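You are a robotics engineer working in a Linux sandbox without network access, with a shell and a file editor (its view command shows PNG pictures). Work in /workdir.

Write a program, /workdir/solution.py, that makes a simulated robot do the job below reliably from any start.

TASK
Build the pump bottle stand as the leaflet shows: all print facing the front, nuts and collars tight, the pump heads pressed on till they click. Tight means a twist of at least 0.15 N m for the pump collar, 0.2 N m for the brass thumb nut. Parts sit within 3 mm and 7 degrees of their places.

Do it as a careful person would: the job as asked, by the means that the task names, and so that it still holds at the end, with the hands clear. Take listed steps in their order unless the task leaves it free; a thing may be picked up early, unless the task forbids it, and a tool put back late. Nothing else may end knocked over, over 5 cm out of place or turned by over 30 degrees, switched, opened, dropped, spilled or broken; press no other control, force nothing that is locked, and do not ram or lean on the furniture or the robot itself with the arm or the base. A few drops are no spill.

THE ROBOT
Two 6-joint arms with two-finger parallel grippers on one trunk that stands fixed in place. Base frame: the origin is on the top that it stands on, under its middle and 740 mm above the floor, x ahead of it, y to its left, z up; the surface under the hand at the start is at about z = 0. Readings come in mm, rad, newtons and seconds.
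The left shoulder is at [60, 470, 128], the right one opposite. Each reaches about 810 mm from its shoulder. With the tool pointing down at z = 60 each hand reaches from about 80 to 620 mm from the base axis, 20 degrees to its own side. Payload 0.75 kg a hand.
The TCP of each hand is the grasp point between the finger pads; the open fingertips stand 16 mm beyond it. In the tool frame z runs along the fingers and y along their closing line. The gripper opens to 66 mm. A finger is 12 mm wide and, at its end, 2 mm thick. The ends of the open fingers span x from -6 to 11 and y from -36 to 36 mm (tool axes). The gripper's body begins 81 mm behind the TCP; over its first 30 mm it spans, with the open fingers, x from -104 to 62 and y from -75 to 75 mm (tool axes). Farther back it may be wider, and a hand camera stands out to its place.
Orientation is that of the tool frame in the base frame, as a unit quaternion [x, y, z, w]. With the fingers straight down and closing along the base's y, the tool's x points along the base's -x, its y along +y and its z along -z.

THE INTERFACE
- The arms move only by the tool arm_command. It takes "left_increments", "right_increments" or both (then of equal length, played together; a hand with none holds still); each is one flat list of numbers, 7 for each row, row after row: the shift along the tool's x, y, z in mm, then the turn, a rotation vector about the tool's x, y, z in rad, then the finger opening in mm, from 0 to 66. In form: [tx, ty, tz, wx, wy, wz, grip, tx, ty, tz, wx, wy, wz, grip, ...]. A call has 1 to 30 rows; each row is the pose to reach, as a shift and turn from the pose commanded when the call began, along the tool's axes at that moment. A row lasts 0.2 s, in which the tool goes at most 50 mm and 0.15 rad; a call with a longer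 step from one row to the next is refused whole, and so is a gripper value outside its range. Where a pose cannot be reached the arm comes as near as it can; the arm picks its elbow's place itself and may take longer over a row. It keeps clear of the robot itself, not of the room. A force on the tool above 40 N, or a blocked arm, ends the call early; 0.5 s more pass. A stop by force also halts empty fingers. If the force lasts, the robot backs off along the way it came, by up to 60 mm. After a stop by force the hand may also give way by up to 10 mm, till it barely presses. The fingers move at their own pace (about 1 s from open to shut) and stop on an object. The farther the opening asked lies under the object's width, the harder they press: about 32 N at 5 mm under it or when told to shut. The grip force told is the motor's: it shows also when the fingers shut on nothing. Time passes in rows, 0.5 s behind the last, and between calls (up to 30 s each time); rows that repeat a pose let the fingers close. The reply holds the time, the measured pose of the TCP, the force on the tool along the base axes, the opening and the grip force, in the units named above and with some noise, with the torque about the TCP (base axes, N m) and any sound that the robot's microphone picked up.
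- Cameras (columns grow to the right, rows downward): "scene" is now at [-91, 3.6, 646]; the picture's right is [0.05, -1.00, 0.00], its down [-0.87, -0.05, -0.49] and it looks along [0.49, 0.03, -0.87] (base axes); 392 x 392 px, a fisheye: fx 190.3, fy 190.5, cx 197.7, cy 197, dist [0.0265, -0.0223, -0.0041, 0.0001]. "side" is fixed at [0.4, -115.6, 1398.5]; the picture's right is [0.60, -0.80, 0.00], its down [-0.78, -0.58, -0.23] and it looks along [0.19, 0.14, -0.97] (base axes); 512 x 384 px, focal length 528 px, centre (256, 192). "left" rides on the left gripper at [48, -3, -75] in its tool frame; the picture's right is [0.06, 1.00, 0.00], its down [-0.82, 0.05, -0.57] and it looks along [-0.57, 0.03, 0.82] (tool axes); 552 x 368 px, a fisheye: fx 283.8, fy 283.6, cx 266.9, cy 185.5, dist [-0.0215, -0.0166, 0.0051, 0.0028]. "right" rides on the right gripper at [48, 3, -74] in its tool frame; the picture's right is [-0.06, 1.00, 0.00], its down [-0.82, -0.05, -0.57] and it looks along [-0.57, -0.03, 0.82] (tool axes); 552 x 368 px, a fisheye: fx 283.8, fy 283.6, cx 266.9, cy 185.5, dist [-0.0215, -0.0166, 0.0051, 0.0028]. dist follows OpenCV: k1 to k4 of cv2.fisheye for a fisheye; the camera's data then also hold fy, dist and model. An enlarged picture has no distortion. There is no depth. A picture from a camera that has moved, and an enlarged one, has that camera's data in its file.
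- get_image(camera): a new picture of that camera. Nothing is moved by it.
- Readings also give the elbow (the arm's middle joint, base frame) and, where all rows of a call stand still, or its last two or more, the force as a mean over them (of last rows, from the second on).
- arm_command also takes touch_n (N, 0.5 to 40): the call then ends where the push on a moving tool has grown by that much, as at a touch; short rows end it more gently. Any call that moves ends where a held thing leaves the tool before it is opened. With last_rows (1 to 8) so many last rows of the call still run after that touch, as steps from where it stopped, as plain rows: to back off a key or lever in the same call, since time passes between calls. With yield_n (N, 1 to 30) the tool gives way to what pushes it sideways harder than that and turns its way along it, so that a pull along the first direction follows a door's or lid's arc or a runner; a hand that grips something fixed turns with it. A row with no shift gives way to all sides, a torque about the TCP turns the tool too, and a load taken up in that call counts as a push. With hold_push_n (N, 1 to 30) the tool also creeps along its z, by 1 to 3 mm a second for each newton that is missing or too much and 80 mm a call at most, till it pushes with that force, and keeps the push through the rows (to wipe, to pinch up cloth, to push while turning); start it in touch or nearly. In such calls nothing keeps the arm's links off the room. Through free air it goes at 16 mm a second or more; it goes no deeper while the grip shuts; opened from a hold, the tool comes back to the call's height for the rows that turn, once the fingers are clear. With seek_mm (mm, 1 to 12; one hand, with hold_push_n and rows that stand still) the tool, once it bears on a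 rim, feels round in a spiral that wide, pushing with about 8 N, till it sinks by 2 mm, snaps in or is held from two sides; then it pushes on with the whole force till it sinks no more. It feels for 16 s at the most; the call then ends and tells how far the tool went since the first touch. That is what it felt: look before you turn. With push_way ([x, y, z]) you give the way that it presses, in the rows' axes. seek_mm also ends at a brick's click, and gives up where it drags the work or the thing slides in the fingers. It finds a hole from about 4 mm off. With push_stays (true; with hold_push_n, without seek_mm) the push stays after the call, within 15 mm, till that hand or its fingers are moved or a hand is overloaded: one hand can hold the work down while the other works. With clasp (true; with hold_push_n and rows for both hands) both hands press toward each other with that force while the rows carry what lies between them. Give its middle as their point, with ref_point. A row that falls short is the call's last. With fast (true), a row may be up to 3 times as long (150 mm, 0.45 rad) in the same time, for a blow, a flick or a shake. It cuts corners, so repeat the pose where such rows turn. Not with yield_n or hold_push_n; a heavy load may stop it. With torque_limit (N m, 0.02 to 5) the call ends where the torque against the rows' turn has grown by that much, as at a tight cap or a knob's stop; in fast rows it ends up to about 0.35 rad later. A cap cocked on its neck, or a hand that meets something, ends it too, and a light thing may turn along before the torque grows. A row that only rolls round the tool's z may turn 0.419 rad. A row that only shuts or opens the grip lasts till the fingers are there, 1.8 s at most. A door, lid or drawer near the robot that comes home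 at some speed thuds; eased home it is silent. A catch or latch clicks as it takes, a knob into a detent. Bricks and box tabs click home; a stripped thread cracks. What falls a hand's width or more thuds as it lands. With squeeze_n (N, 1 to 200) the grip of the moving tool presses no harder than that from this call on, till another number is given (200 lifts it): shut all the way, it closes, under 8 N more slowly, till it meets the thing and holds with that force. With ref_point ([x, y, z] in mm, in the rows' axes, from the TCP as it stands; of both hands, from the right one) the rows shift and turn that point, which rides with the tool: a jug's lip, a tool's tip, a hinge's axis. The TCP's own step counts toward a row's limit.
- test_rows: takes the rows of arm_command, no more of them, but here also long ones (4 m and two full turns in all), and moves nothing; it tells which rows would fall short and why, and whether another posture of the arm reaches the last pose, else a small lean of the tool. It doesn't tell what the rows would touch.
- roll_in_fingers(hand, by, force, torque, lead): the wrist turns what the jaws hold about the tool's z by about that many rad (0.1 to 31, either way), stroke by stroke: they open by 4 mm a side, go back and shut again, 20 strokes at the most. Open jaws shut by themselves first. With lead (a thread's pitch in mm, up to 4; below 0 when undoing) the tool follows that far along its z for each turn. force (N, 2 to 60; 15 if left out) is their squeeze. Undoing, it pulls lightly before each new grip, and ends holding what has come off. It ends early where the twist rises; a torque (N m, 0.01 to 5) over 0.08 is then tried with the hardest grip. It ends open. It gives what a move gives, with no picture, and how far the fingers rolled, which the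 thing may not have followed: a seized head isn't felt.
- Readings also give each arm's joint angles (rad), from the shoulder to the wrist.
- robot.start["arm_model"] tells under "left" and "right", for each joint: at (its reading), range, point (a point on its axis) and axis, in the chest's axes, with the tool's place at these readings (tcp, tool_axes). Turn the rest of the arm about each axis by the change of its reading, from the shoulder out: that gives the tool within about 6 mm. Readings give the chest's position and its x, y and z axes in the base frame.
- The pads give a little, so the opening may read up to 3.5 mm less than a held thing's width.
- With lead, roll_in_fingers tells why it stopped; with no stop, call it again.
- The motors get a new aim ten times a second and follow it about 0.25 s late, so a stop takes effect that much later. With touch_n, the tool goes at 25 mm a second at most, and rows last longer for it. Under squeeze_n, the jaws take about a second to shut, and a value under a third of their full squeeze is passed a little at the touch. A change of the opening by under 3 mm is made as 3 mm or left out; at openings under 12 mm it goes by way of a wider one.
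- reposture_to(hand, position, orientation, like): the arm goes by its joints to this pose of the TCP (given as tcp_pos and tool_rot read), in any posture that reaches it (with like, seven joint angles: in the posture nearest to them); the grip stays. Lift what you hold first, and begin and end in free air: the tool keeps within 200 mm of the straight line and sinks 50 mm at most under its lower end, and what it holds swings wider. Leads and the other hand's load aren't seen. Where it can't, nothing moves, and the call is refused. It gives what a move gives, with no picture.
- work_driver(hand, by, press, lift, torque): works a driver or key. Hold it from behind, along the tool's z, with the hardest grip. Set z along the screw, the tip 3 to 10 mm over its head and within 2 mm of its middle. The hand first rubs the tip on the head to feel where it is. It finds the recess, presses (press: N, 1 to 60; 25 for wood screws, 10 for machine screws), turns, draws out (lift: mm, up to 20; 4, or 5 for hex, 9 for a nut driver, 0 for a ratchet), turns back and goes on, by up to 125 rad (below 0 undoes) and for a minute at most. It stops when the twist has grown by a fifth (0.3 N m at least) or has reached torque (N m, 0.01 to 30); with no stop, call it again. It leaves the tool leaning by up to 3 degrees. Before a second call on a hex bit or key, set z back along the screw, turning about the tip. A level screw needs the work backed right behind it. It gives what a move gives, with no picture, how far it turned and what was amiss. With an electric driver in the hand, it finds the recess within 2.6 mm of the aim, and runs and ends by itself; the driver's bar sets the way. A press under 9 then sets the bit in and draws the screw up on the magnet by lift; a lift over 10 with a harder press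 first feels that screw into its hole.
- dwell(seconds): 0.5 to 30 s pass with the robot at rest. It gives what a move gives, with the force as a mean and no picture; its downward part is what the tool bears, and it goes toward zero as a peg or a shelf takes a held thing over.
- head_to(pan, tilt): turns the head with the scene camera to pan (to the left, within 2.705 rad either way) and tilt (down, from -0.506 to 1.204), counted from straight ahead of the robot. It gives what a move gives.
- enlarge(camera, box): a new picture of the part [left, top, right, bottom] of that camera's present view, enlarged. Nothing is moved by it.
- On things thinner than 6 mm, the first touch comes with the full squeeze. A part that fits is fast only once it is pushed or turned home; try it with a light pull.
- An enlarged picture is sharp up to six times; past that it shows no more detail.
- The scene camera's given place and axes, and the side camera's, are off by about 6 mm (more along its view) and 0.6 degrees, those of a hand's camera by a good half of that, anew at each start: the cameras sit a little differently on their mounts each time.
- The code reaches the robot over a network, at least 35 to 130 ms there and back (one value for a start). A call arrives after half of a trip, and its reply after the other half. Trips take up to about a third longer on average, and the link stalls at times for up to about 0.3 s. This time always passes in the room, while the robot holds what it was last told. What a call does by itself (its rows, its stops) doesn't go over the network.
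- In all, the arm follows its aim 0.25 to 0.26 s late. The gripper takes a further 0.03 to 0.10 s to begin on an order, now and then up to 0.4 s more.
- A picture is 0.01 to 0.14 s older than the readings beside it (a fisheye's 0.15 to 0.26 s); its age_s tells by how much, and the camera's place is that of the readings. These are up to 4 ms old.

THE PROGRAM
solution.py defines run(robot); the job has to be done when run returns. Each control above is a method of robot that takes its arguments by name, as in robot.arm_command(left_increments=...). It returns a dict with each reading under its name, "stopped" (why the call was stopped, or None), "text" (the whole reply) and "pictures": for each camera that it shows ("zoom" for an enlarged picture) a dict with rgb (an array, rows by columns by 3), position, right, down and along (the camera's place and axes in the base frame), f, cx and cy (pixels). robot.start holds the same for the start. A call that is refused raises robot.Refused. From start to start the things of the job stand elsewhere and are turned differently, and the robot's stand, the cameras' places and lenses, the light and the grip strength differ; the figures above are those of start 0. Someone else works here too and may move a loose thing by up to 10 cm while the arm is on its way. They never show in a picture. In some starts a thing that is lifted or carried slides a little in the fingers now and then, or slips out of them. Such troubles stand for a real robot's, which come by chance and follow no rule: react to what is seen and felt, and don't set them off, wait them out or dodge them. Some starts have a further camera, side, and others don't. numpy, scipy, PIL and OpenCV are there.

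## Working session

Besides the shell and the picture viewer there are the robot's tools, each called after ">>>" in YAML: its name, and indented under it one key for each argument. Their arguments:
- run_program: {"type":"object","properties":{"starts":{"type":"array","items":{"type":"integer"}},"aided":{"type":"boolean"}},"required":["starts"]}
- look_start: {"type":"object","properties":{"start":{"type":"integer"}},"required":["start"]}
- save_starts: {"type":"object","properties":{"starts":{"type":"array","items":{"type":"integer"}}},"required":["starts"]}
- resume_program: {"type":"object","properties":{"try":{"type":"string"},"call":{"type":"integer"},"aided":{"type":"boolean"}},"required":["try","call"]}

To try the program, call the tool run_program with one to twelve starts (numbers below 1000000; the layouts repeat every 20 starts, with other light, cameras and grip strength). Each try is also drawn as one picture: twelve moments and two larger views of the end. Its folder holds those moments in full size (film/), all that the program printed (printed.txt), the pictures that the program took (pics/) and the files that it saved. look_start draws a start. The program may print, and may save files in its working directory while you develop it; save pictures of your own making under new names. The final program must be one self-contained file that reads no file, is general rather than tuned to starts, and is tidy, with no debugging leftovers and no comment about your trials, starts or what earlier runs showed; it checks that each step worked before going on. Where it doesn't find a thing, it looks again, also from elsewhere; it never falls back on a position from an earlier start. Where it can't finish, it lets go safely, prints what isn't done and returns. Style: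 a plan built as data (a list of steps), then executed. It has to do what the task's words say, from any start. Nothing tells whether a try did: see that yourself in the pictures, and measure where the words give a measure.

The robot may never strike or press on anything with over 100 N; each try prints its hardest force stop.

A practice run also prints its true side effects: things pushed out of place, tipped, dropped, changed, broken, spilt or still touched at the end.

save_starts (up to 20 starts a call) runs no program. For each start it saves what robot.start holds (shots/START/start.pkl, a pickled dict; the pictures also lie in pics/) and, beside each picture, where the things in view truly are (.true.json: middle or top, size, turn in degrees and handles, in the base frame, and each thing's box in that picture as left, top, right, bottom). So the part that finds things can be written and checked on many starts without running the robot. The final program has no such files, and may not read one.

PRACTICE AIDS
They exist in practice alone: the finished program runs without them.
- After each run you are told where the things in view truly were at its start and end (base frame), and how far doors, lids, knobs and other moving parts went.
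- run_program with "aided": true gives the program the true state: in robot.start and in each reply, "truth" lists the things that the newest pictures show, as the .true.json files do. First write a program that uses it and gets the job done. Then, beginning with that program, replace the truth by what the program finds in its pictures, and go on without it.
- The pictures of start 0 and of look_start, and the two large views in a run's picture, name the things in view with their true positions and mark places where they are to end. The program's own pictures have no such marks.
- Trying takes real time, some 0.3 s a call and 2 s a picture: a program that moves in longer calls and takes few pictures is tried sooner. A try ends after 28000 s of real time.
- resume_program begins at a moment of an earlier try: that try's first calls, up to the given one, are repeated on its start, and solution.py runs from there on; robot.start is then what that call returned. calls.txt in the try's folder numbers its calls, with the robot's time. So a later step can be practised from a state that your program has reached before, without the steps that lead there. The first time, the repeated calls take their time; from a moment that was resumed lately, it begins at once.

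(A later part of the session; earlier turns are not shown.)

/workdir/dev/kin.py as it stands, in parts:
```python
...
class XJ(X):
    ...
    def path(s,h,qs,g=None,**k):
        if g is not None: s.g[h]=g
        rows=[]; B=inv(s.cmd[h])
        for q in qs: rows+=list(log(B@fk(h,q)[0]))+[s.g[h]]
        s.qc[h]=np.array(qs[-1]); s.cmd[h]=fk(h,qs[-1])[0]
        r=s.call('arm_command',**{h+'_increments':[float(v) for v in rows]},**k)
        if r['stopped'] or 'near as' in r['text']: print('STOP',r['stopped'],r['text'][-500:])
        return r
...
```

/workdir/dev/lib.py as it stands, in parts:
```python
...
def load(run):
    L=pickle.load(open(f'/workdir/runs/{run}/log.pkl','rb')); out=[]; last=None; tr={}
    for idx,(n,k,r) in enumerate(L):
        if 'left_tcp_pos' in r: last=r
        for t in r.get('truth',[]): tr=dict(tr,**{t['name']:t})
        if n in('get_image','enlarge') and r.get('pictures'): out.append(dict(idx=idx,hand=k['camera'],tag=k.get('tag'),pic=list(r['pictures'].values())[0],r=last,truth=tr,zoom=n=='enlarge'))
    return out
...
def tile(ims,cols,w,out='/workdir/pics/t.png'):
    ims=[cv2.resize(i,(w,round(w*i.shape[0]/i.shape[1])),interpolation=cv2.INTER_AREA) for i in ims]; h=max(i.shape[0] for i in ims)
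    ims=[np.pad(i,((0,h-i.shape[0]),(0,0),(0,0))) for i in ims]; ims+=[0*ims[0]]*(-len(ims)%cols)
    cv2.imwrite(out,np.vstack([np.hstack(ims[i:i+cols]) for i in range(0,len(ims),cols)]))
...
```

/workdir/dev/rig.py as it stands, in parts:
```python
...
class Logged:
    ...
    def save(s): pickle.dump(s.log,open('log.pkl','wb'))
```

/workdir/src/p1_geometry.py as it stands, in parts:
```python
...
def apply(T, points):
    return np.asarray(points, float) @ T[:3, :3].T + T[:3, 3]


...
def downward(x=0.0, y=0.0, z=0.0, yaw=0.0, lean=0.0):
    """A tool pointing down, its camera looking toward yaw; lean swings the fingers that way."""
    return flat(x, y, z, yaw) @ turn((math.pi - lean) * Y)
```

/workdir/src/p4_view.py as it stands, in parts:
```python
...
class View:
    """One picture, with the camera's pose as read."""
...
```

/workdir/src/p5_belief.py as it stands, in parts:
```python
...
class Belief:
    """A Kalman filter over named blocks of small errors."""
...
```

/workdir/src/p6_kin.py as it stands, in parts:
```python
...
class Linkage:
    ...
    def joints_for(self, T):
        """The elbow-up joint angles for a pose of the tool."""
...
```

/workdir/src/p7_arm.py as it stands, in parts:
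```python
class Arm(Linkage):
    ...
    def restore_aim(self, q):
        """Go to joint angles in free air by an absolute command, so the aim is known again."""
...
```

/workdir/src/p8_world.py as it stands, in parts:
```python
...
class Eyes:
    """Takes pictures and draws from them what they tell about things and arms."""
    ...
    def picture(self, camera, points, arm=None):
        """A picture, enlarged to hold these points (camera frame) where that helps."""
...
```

```bash
cd /workdir; cat src/p7_arm.py src/p8_world.py; cat dev/lib.py dev/rig.py; cat solution.py
```

```text
class Arm(Linkage):
    """Moves one arm. Its joints stick, so the aim has to run ahead of where they are to go."""

    FRICTION = np.array([0.002, 0.016, 0.005, 0.003, 0.004, 0.002])
    LIMITS = np.array([[-3.0, -1.75, 0.12, -3.0, 0.15, -3.0], [3.0, 1.18, 3.05, 3.0, 2.15, 3.0]])
    ROW_MM, ROW_RAD = 45.0, 0.135

    def __init__(self, name, belief, robot):
        super().__init__(name, belief)
        self.robot = robot
        self.lens = View(robot.start['pictures'][name])
        self.held = None
        self.grip = 66.0
        self.way = np.zeros(6)
        self.sag = np.array([0, 0.02, 0.008, 0, 0, 0])
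        self.note(robot.start)
        self.aim, self.aim_known = self.q, False

    def note(self, reply):
        """Take this arm's readings from a reply."""
        rotation = Rotation.from_quat(reply[self.name + '_tool_rot']).as_matrix()
        self.q = self.joints_for(pose(rotation, reply[self.name + '_tcp_pos']))
        self.opening = reply[self.name + '_grip_width']
        self.force = np.array(reply[self.name + '_wrist_force'])
        self.reply = reply

    @property
    def tool(self):
        return self.true_pose(self.q)

    def can_reach(self, T, margin=12.0):
        if norm(apply(T, -HAND * Z) - self.shoulder) > norm(UPPER_ARM) + FOREARM - margin:
            return False
        q = self.joints_to_reach(T)
        return bool(np.all((q > self.LIMITS[0] + 0.05) & (q < self.LIMITS[1] - 0.05)))

    def play(self, aims, grip=None, **options):
        """Send joint aims as rows, with more rows between where a step would be too long."""
        self.grip = self.grip if grip is None else float(np.clip(grip, 0, 66))
        rows, last = [], self.aim
        for aim in np.clip(aims, *self.LIMITS):
            step = untwist(inv(self.pose_for(last)) @ self.pose_for(aim))
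            count = int(max(norm(step[:3]) / self.ROW_MM, norm(step[3:]) / self.ROW_RAD)) + 1
            rows += list(np.linspace(last, aim, count + 1)[1:])
            last = aim
        for first in range(0, len(rows), 30):
            chunk, back = rows[first:first + 30], inv(self.pose_for(self.aim))
            numbers = [np.r_[untwist(back @ self.pose_for(q)), self.grip] for q in chunk]
            reply = self.robot.arm_command(
                **{self.name + '_increments': np.ravel(numbers).tolist()}, **options)
            self.note(reply)
            self.aim = chunk[-1]
            if reply['stopped'] or 'near as' in reply['text']:
                self.forget_aim()
                return False
        return True

    def forget_aim(self):
        self.aim, self.aim_known, self.way = self.q, False, np.zeros(6)

    def restore_aim(self, q):
        """Go to joint angles in free air by an absolute command, so the aim is known again."""
        T = self.pose_for(q)
        like = np.insert(q * [-self.side, 1, 1, -self.side, 1, -self.side], 2, 0)
        self.note(self.robot.reposture_to(
            hand=self.name, position=T[:3, 3].tolist(), like=like.tolist(),
            orientation=Rotation.from_matrix(T[:3, :3]).as_quat().tolist()))
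        self.aim, self.aim_known, self.way = q, not self.reply['stopped'], np.zeros(6)

    def droop(self, q):
        """How far the joints rest from their aims by weight alone."""
        reach = norm((self.pose_for(q)[:3, 3] - self.shoulder)[:2])
        return self.sag * [1, reach / 480, 1, 1, 1, 1]

    def follow(self, path, rest=0, **options):
        """Run through joint readings, leading each joint by its friction."""
        start, aims, passed = self.q, [], self.q
        for q in path:
            moved = np.abs(q - passed) > 0.003
            self.way = np.where(moved, np.sign(q - passed), self.way)
            passed = np.where(moved, q, passed)
            aims.append(q - self.droop(q) + self.way * self.FRICTION)
        arrived = self.play(aims + aims[-1:] * rest, **options)
        if arrived and not options.get('touch_n'):
            slid = np.abs(path[-1] - start) > 0.01
            self.sag = np.clip(self.sag + slid * 0.5 * (self.q - path[-1]), -0.06, 0.06)
        return arrived

    def route(self, poses, pace, straight):
        """Joint readings, row by row, through the poses; the pace is in mm a row."""
        path, last = [], self.q
        for T in poses:
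            q, before = self.joints_to_reach(T), self.true_pose(last)
            step = untwist(inv(before) @ T)
            count = math.ceil(max(norm(step[:3]) / pace, np.abs(q - last).max() / 0.11, 0.1))
            for share in np.linspace(0, 1, count + 1)[1:]:
                path.append(self.joints_to_reach(before @ twist(share * step)) if straight
                            else last + share * (q - last))
            last = q
        return path

    def travel(self, *poses, pace=30.0, straight=False, rest=0, **options):
        """Move through free air."""
        if not self.follow(self.route(poses, pace, straight), rest, **options):
            raise Trouble(f'the {self.name} arm was stopped on its way')

    def settle(self, T, point=(0, 0, 0), side=0.6, height=1.5, angle=0.7 * DEG, tries=12):
        """Nudge the tool till a point in its frame is where it would be with the tool at T."""
        for attempt in range(tries):
            miss = apply(T, point) - apply(self.tool, point)
            twisted = norm(untwist(inv(T) @ self.tool)[3:])
            ease = 1 + 0.6 * attempt / tries
            level = abs(miss[2]) < height * ease
            if level and norm(miss[:2]) < side * ease and twisted < angle * ease:
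                return True
            step = self.joints_to_reach(flat(z=-miss[2]) @ T if level else T) - self.q
            kick = np.zeros(6)
            if not level and step[1] * self.way[1] <= 0:
                kick[1] = (np.sign(step[1]) - self.way[1]) * self.FRICTION[1] * 0.8
                self.way[1] = np.sign(step[1])
            if not self.play([self.aim + 0.7 * step + kick]):
                raise Trouble(f'the {self.name} arm was stopped while lining up')
        return False

    def set_grip(self, opening, **options):
        self.play([self.aim] * 2, grip=opening, **options)


# ---------------------------------------------------------------- finding things

class Thing:
    """A thing whose pose is tracked: in the room, in a hand or on the stand."""

    def __init__(self, name, kind, belief, colour=None):
        self.name, self.kind, self.belief, self.colour = name, kind, belief, colour
        self.parent, self.base, self.built = None, None, False

    def put(self, T, spread, parent=None):
        """Start anew from a pose in the parent's frame, with standard deviations in its own."""
        self.base, self.parent = T, parent
        spread = np.array(spread, float)
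        spread[5] *= self.kind.period > 0
        self.belief.reset(self, spread)

    @property
    def local(self):
        return self.base @ twist(self.belief[self])

    @property
    def T(self):
        if isinstance(self.parent, Arm):
            return self.parent.tool @ self.local
        return self.parent.T @ self.local if self.parent else self.local


class Eyes:
    """Takes pictures and draws from them what they tell about things and arms."""

    def __init__(self, robot, belief, things):
        self.robot, self.belief, self.things = robot, belief, things
        self.lenses = {name: View(picture) for name, picture in robot.start['pictures'].items()}

    def picture(self, camera, points, arm=None):
        """A picture, enlarged to hold these points (camera frame) where that helps."""
        lens = self.lenses[camera]
        pixels = np.clip(lens.project(points), 0, lens.size)
        low, high = pixels.min(0), pixels.max(0)
        size = max((high - low).max() + 8, lens.size[0] / (4 if arm else 6))
        if size > 0.8 * lens.size[1]:
            return View(self.robot.get_image(camera=camera)['pictures'][camera], arm)
        corner = np.clip((low + high - size) / 2, 0, lens.size - size)
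        box = [int(v) for v in np.r_[corner, np.floor(corner) + size]]
        return View(self.robot.enlarge(camera=camera, box=box)['pictures']['zoom'], arm)

    def camera(self, view):
        return view.arm.true_pose(view.joints) @ view.arm.true_mount() if view.arm else view.T

    def screens(self, view, thing):
        """The fingers and the other known things, as the view has them."""
        to_camera = inv(self.camera(view))
        found = [(other.kind.shape, to_camera @ other.T) for other in self.things
                 if other is not thing and other.base is not None]
        if view.arm:
            found.append((finger_solids(view.opening), inv(view.arm.true_mount())))
        return found

    def gauge_fingers(self, arm):
        """Learn from the finger ends where the camera sits on the hand."""
        shape = finger_edges(arm.opening)
        view = self.picture(arm.name, apply(inv(arm.mount), shape.edges[:, :3]), arm)
        return self.match(view, shape, lambda: inv(arm.true_mount()), arm.keys[3:], (), 0.6)

    def look(self, arm, *things, margin=4.0):
        """Take one picture of the things with a hand's camera; tells which ones matched."""
        arm.age_calibration(arm.q)
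        to_camera = inv(arm.tool @ arm.true_mount())
        around = margin * np.vstack([np.eye(3), -np.eye(3)])[:, None]
        points = [apply(to_camera @ thing.T, thing.kind.marks) + around for thing in things]
        view = self.picture(arm.name, np.hstack(points).reshape(-1, 3), arm)
        return [self.measure(view, thing) for thing in things]

    def measure(self, view, thing):
        """Match a thing near where it is believed to be, and keep the result if it is good."""
        arm = view.arm
        if thing.parent is arm:
            keys, predict = [arm.keys[3], thing], lambda: inv(arm.true_mount()) @ thing.local
        else:
            keys = arm.keys + [thing] + [thing.parent] * isinstance(thing.parent, Thing)
            predict = lambda: inv(self.camera(view)) @ thing.T
        return self.match(view, thing.kind.shape, predict, keys, self.screens(view, thing),
                          thing.kind.share)

    def match(self, view, shape, nominal, keys, screens, share):
        belief = self.belief
        belief.reset('glance', [0.08] * 3 + [0.001] * 3)

        def predict():
            return nominal() @ twist(belief['glance'])

        keys = keys + ['glance']
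        seen, slopes = belief.slopes(predict, keys)
        points = view.samples(shape, seen, screens)[0]
        if len(points) < 15:
            return False
        points = apply(seen, points)
        scale = view.focal[0] / np.median(points[:, 2] if view.fisheye is None else norm(points))
        fine = max(0.8, 0.14 * scale)
        start, step = self.rough(view, shape, seen, slopes @ belief.cov @ slopes.T, points, scale,
                                 screens)
        blurs = [*np.geomspace(max(2.5 * fine, 1.5 * step), fine, 4), fine]
        fit = belief.fit(predict, keys, lambda T, blur: view.pull(shape, T, blur, screens),
                         start, blurs)
        self.last = fit
        good = fit.share >= share and fit.surprise < 6
        if good:
            belief.mean, belief.cov = fit.mean, fit.cov
        return good

    @staticmethod
    def rough(view, shape, seen, cov, points, scale, screens):
        """The best pose on a grid over the most uncertain shifts and turn, and its step (px)."""
        middle = points.mean(0)
        at_middle = np.hstack([np.eye(3), np.cross(np.eye(3), middle).T])
        shift_cov = at_middle @ cov @ at_middle.T
        to_pixels = (view.project(middle + 0.01 * np.eye(3)) - view.project(middle)).T / 0.01
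        pixel_cov = to_pixels @ shift_cov @ to_pixels.T
        reach = 3.5 * math.sqrt(np.linalg.eigvalsh(pixel_cov)[-1])
        spins, axes = np.linalg.eigh(cov[3:, 3:])
        swing, lever = 2.5 * math.sqrt(spins[-1]), scale * norm(points - middle).max()
        if max(reach, swing * lever) < 4:
            return seen, 0.0
        step = max(1.5, reach / 25)
        line = np.arange(-int(reach / step), int(reach / step) + 1) * step
        grid = np.array(list(itertools.product(line, line)))
        weighted = grid @ np.linalg.inv(pixel_cov)
        distance = (weighted * grid).sum(1)
        shifts = (weighted @ to_pixels @ shift_cov)[distance < 13]
        count = min(10, int(swing * lever / (2 * step)))
        best, best_score = seen, -1.0
        for angle in np.arange(-count, count + 1) * swing / max(count, 1):
            turned = flat(*middle) @ turn(angle * axes[:, -1]) @ flat(*-middle) @ seen
            scores = view.sweep(shape, turned, shifts, math.ceil(step), screens)
            scores -= 0.004 * (distance[distance < 13] + angle ** 2 / spins[-1])
            if scores.max() > best_score:
                best, best_score = flat(*shifts[scores.argmax()]) @ turned, scores.max()
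        return best, step
"""dev: load the source sections into one namespace"""
import glob,os,pickle,sys,time
for _f in sorted(glob.glob('/workdir/src/p*.py')):
    exec(compile(open(_f).read(),_f,'exec'),globals())
np.set_printoptions(precision=2,suppress=True,linewidth=200)
def load(run):
    L=pickle.load(open(f'/workdir/runs/{run}/log.pkl','rb')); out=[]; last=None; tr={}
    for idx,(n,k,r) in enumerate(L):
        if 'left_tcp_pos' in r: last=r
        for t in r.get('truth',[]): tr=dict(tr,**{t['name']:t})
        if n in('get_image','enlarge') and r.get('pictures'): out.append(dict(idx=idx,hand=k['camera'],tag=k.get('tag'),pic=list(r['pictures'].values())[0],r=last,truth=tr,zoom=n=='enlarge'))
    return out
def draw(view,shape,seen,screens=(),sc=1,im=None,gam=.75,col=None):
    if im is None: im=cv2.resize((255*(view.rgb[:,:,::-1]/255.)**gam).astype(np.uint8),None,fx=sc,fy=sc,interpolation=cv2.INTER_CUBIC)
    pts,uv,m,tone=view.samples(shape,seen,screens)
    if not len(uv): return im
    off,st=view.crossings(uv,m,3,tone); w=(st*np.exp(-.5*(off/.8)**2)).sum(1)
    for p,k in zip(uv,w): cv2.circle(im,tuple(np.round(((p+.5)*sc-.5)*16).astype(int)),16,col or((0,255,0) if k>.2 else (0,0,255)),-1,cv2.LINE_AA,4)
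    return im
def tile(ims,cols,w,out='/workdir/pics/t.png'):
    ims=[cv2.resize(i,(w,round(w*i.shape[0]/i.shape[1])),interpolation=cv2.INTER_AREA) for i in ims]; h=max(i.shape[0] for i in ims)
    ims=[np.pad(i,((0,h-i.shape[0]),(0,0),(0,0))) for i in ims]; ims+=[0*ims[0]]*(-len(ims)%cols)
    cv2.imwrite(out,np.vstack([np.hstack(ims[i:i+cols]) for i in range(0,len(ims),cols)]))
def readT(r,h): return pose(Rotation.from_quat(r[h+'_tool_rot']).as_matrix(),r[h+'_tcp_pos'])
def bundle(make,d,free,items,blurs=(3,2,1.2,.8),verbose=True,sig=3.):
    """items: dicts with view, seen, prior(6 sd, object frame), arg, screens; fits the dims in free"""
    d=dict(d); d0=dict(d)
    for it in items: it.setdefault('seen0',it['seen'])
    for b in blurs:
      for rep in range(2):
        k=len(free); H=np.diag([(sig if abs(d0[n])>1 else .3)**-2 for n in free]+[0.]*6*len(items)); g=np.zeros(len(H)); g[:k]=-np.diag(H)[:k]*[d[n]-d0[n] for n in free]; sh=[]
        for i,it in enumerate(items):
            v,T=it['view'],it['seen']; S=make(d,it.get('arg')); pts,uv,m,tone=v.samples(S,T,it.get('screens',()))
            sl=slice(k+6*i,k+6*i+6); L=np.diag(np.array(it['prior'],float)**-2); H[sl,sl]+=L; g[sl]-=L@untwist(inv(it['seen0'])@T)
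            if len(uv)<8: sh.append(0); continue
            bb=b*it.get('scale',1); off,st=v.crossings(uv,m,round(2+1.6*bb),tone); vote=st*np.exp(-.5*(off/bb)**2); tot=vote.sum(1)+1e-9; w=tot/(tot+.25); sh.append((w>.45).mean()); gap=(vote*off).sum(1)/tot; w=w/bb**2
            J=np.zeros((len(uv),len(H)))
            for j in range(6): J[:,k+6*i+j]=((v.project(apply(T@twist(np.eye(6)[j]*1e-4),pts))-uv)*m).sum(1)/1e-4
            eye=inv(T)[:3,3]
            for j,n in enumerate(free):
                p2=make(dict(d,**{n:d[n]+1e-4}),it.get('arg')).outline(eye)[0]; D=norm(pts[:,None]-p2[None]); near=D.argmin(1); ok=D.min(1)<.02
                J[:,j]=ok*((v.project(apply(T,p2[near]))-uv)*m).sum(1)/1e-4
            H+=J.T@(J*w[:,None]); g+=J.T@(w*gap)
        x=np.linalg.solve(H,g)
        for j,n in enumerate(free): d[n]+=x[j]
        for i,it in enumerate(items): it['seen']=it['seen']@twist(x[k+6*i:k+6*i+6])
    if verbose: sd=np.sqrt(np.diag(np.linalg.inv(H))); print(' '.join(f'{n}={d[n]:.2f}±{sd[j]:.2f}' for j,n in enumerate(free)),'| share',np.round(sh,2))
    return d
"""dev: logging robot wrapper"""
import pickle,cv2,numpy as np
class Logged:
    def __init__(s,robot): s._r=robot; s.start=robot.start; s.Refused=robot.Refused; s.log=[('start',{},robot.start)]; s.tag=None; s.truth={}
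    def __getattr__(s,n):
        def f(**k):
            r=getattr(s._r,n)(**k); s.log.append((n,dict(k,tag=s.tag),r)); return r
        return f
    def save(s): pickle.dump(s.log,open('log.pkl','wb'))
import sys; sys.path.insert(0,'/workdir/dev')
from lib import *
from rig import Logged
Kind=namedtuple('Kind','shape marks period share')
def run(robot):
    robot=Logged(robot); B=Belief(); arms={h:Arm(h,B,robot) for h in MOUNTS}; things=[]; E=Eyes(robot,B,things); shots=[]
    tr=robot.start['truth']; TT=lambda t:flat(*t['centre'][:2],t['foot_top_z'][0],t['yaw']*DEG); get=lambda n,i=0:TT([t for t in tr if t['name']==n][i])
    S=stand_shape(); st=Thing('stand',Kind(S,S.edges[:,:3],2*math.pi,.6),B); things.append(st); st.put(get('bottle stand'),[8,8,.05,.0005,.0005,.03])
    def shot(a,name,T,P,size):
        a.travel(T,rest=2); a.age_calibration(a.q); robot.tag=name
        v=E.picture(a.name,apply(inv(a.tool@a.true_mount()),np.array(P)+size*np.vstack([np.eye(3),-np.eye(3)])),a)
        shots.append((name,robot.log[-1][2]['pictures'],a.name,E.camera(v),a.true_mount(),a.opening)); robot.tag=None
    try:
        for a in arms.values(): a.restore_aim(a.joints_for(downward(300,540*a.side,280)))
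        robot.head_to(pan=0,tilt=1.0); E.lenses['scene']=View(robot.get_image(camera='scene')['pictures']['scene'])
        for c,s in(((300,0,0),190),((310,310,0),200),((330,-290,0),200),((540,0,140),170)):
            for cam in('scene','side'): E.picture(cam,apply(inv(E.lenses[cam].T),np.array(c)+s*np.array([X,Y,-X,-Y])))
        for a in arms.values():
            c=st.T[:3,3]; a.travel(downward(250,150*a.side,260),rest=2); print('fingers',E.gauge_fingers(a),E.last.share,E.last.surprise)
            for yw,z,ln in((-30,200,0),(-100,200,0),(-170,190,0),(-80,170,20),(20,170,10)):
                T=downward(c[0]-20,c[1]+30*a.side,z,yw*DEG*a.side,ln*DEG)@flat(40,0,0); a.travel(T,rest=2); print(a.name,E.look(a,st),round(E.last.share,2),round(E.last.surprise,1),(a.tool-T)[:3,3])
            a.travel(downward(280,300*a.side,260))
        a=arms['left']; b=get('shampoo bottle'); p=b[:3,3]; s=get('body wash sign')[:3,3]; bar=get('locking bar')
        shot(a,'bottle',downward(p[0]+10,p[1],175),p+105*Z,35); shot(a,'bottle',downward(p[0]-70,p[1]+10,150,0,10*DEG),p+70*Z,65); shot(a,'bottle',downward(p[0]-70,p[1],110,0,30*DEG),p+100*Z,35)
        shot(a,'bottle',downward(p[0]-80,p[1],60,0,25*DEG),p+60*Z,70)
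        q=bar[:3,3]; shot(a,'bar',downward(q[0],q[1],110),q,130); shot(a,'bar',downward(q[0],q[1],70),q,40); e=apply(bar,[112,0,0]); shot(a,'bar',downward(e[0],e[1],60),e,25)
        shot(a,'bar',downward(q[0]-10,q[1],90,-90*DEG),q-50*Y,80)
        shot(a,'sign',downward(s[0],s[1],70),s+13*Z,32); shot(a,'sign',downward(s[0]-50,s[1],55,0,15*DEG),s+13*Z,32); shot(a,'sign',downward(s[0],s[1]+30,70,-70*DEG),s+13*Z,32)
        a.travel(downward(280,300,260))
        a=arms['right']; col=get('pump collar',1); nut=col@flat(35,-55,0); p=nut[:3,3]; c=col[:3,3]; h=get('pump head',1)[:3,3]; b=get('pump body',1)[:3,3]
        shot(a,'nut',downward(p[0]+20,p[1],65),p+9*Z,24); shot(a,'nut',downward(p[0]-20,p[1],55),p+9*Z,24); shot(a,'nut',downward(p[0]-40,p[1],35,0,35*DEG),p+9*Z,24)
        a.travel(downward(p[0]-30,p[1],80))
        shot(a,'collar',downward(c[0]-35,c[1],50,0,30*DEG),c+9*Z,24); shot(a,'collar',downward(c[0]-10,c[1],60),c+9*Z,24); shot(a,'collar',downward(c[0]+15,c[1],75),c+9*Z,24)
        shot(a,'head',downward(h[0]-30,h[1],75,0,10*DEG),h+12*Z,35); shot(a,'head',downward(h[0]-20,h[1]-20,80,80*DEG),h+12*Z,35); shot(a,'head',downward(h[0]-25,h[1]-30,60,70*DEG,30*DEG),h+12*Z,35)
        a.travel(downward(h[0]-60,h[1],120)); shot(a,'pump',downward(b[0]-110,b[1],70,0,30*DEG),b+70*Z,75); shot(a,'pump',downward(b[0]-60,b[1],150,0,30*DEG),b+110*Z,28); shot(a,'pump',downward(b[0],b[1],180),b+110*Z,28)
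        shot(a,'rack',downward(b[0]-80,b[1],200),b+60*Z,150)
        a.travel(downward(280,-300,260)); a.travel(downward(280,-110,200,90*DEG,35*DEG)); L=arms['left']
        for yw in(0,90):
            L.travel(downward(280,130,250,-yw*DEG),rest=2); a.note(L.reply); shot(a,'grip',downward(280,-110,200,90*DEG,35*DEG),L.tool[:3,3]+80*Z,130); shots.append(('left',L.tool))
    finally: robot.save(); pickle.dump(shots,open('shots.pkl','wb'))
```

```bash
cd /workdir; cat > dev/t1.py <<'E'
import sys; sys.path.insert(0,'/workdir/dev')
from lib import *
L=load('012_start3')
ims=[cv2.cvtColor(x['pic']['rgb'],cv2.COLOR_RGB2BGR) for x in L[1:9]]
print([(x['hand'],x['pic']['rgb'].shape) for x in L[:9]])
tile([ims[0],ims[2],ims[4],ims[6]],2,640)
E
python3 dev/t1.py; cat runs/012_start3/calls.txt | head -14 | cut -c1-200
```

```text
[('scene', (392, 392, 3)), ('scene', (392, 392, 3)), ('side', (384, 512, 3)), ('scene', (392, 392, 3)), ('side', (384, 512, 3)), ('scene', (392, 392, 3)), ('side', (384, 512, 3)), ('scene', (392, 392, 3)), ('side', (384, 512, 3))]
1 1.9 s reposture_to
2 4.0 s reposture_to
3 5.2 s head_to
4 5.3 s get_image
5 5.3 s enlarge
6 5.4 s enlarge
7 5.5 s enlarge
8 5.6 s enlarge
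9 5.6 s enlarge
10 5.7 s enlarge
11 5.8 s enlarge
12 5.9 s enlarge
13 9.7 s arm_command
14 9.7 s get_image
```

View /workdir/pics/t.png

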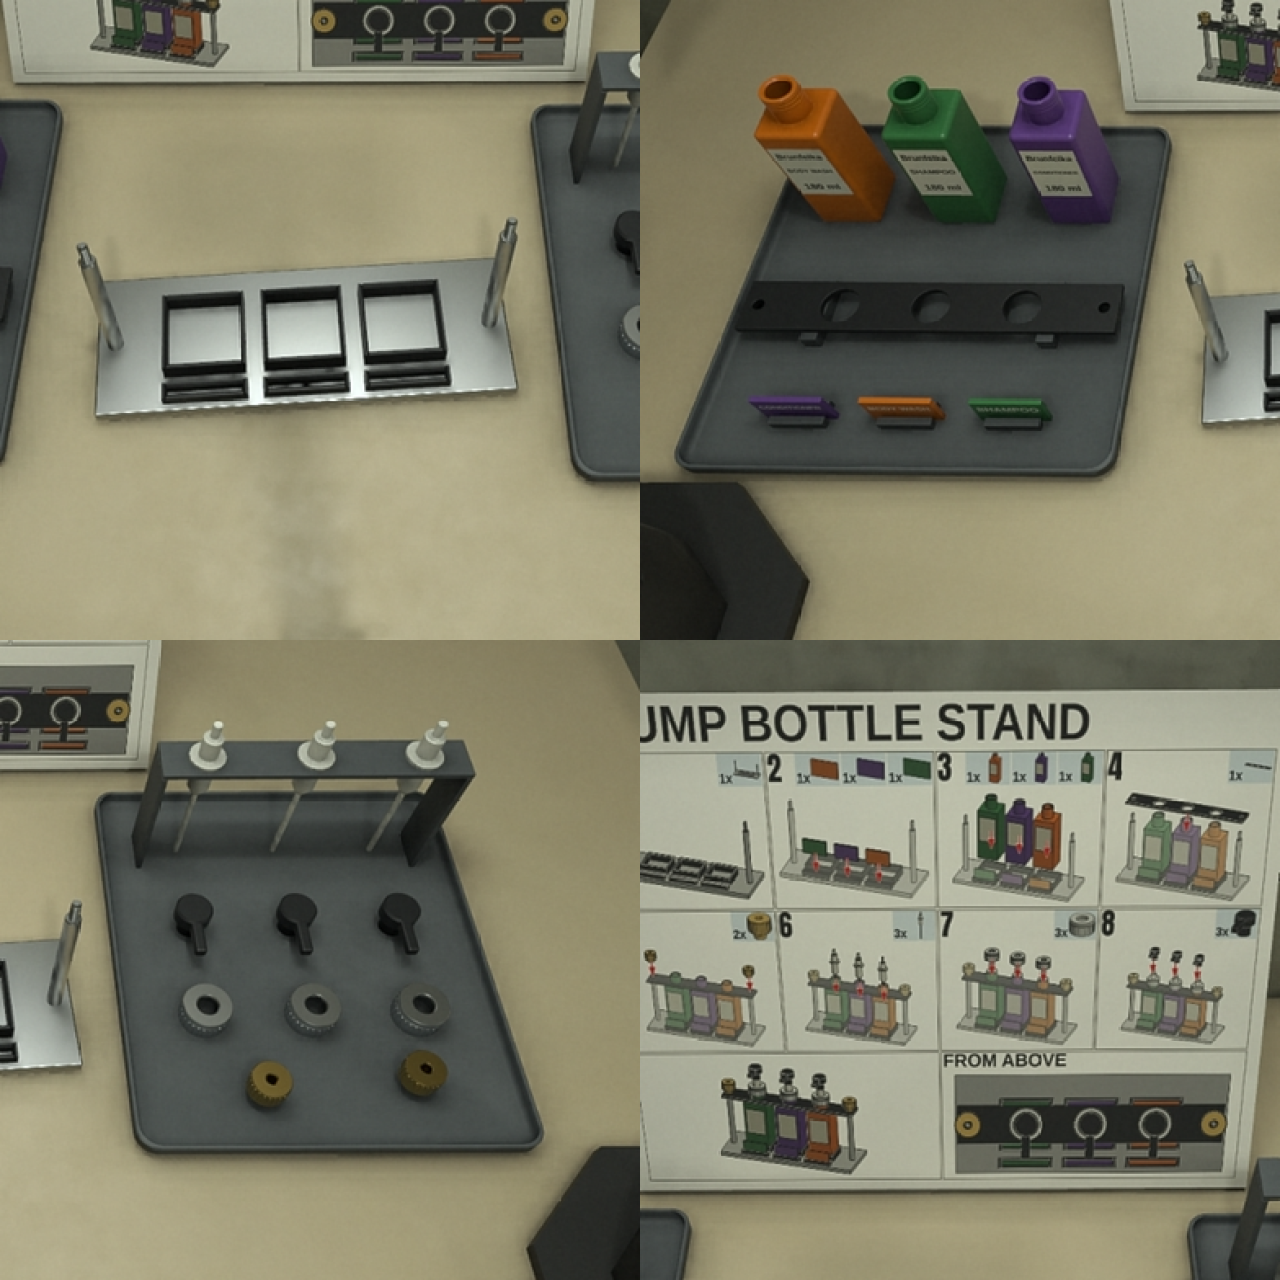

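```bash
cd /workdir; cat > solution.py <<'E'
import sys; sys.path.insert(0,'/workdir/dev')
from lib import *
from rig import Logged
def run(robot):
    robot=Logged(robot); B=Belief(); arms={h:Arm(h,B,robot) for h in MOUNTS}; things=[]; E=Eyes(robot,B,things)
    try:
        for a in arms.values(): a.restore_aim(a.joints_for(downward(250,600*a.side,280)))
        robot.head_to(pan=0,tilt=1.0); E.lenses['scene']=View(robot.get_image(camera='scene')['pictures']['scene'])
        for c,s in(((300,0,0),200),((330,300,0),210),((330,-300,0),210),((540,0,140),190)):
            for cam in('scene','side'):
                if cam in E.lenses and not(cam=='side' and c[2]): E.picture(cam,apply(inv(E.lenses[cam].T),np.array(c)+s*np.array([X,Y,-X,-Y])))
    finally: robot.save()
E
```

```text
(no output)
```

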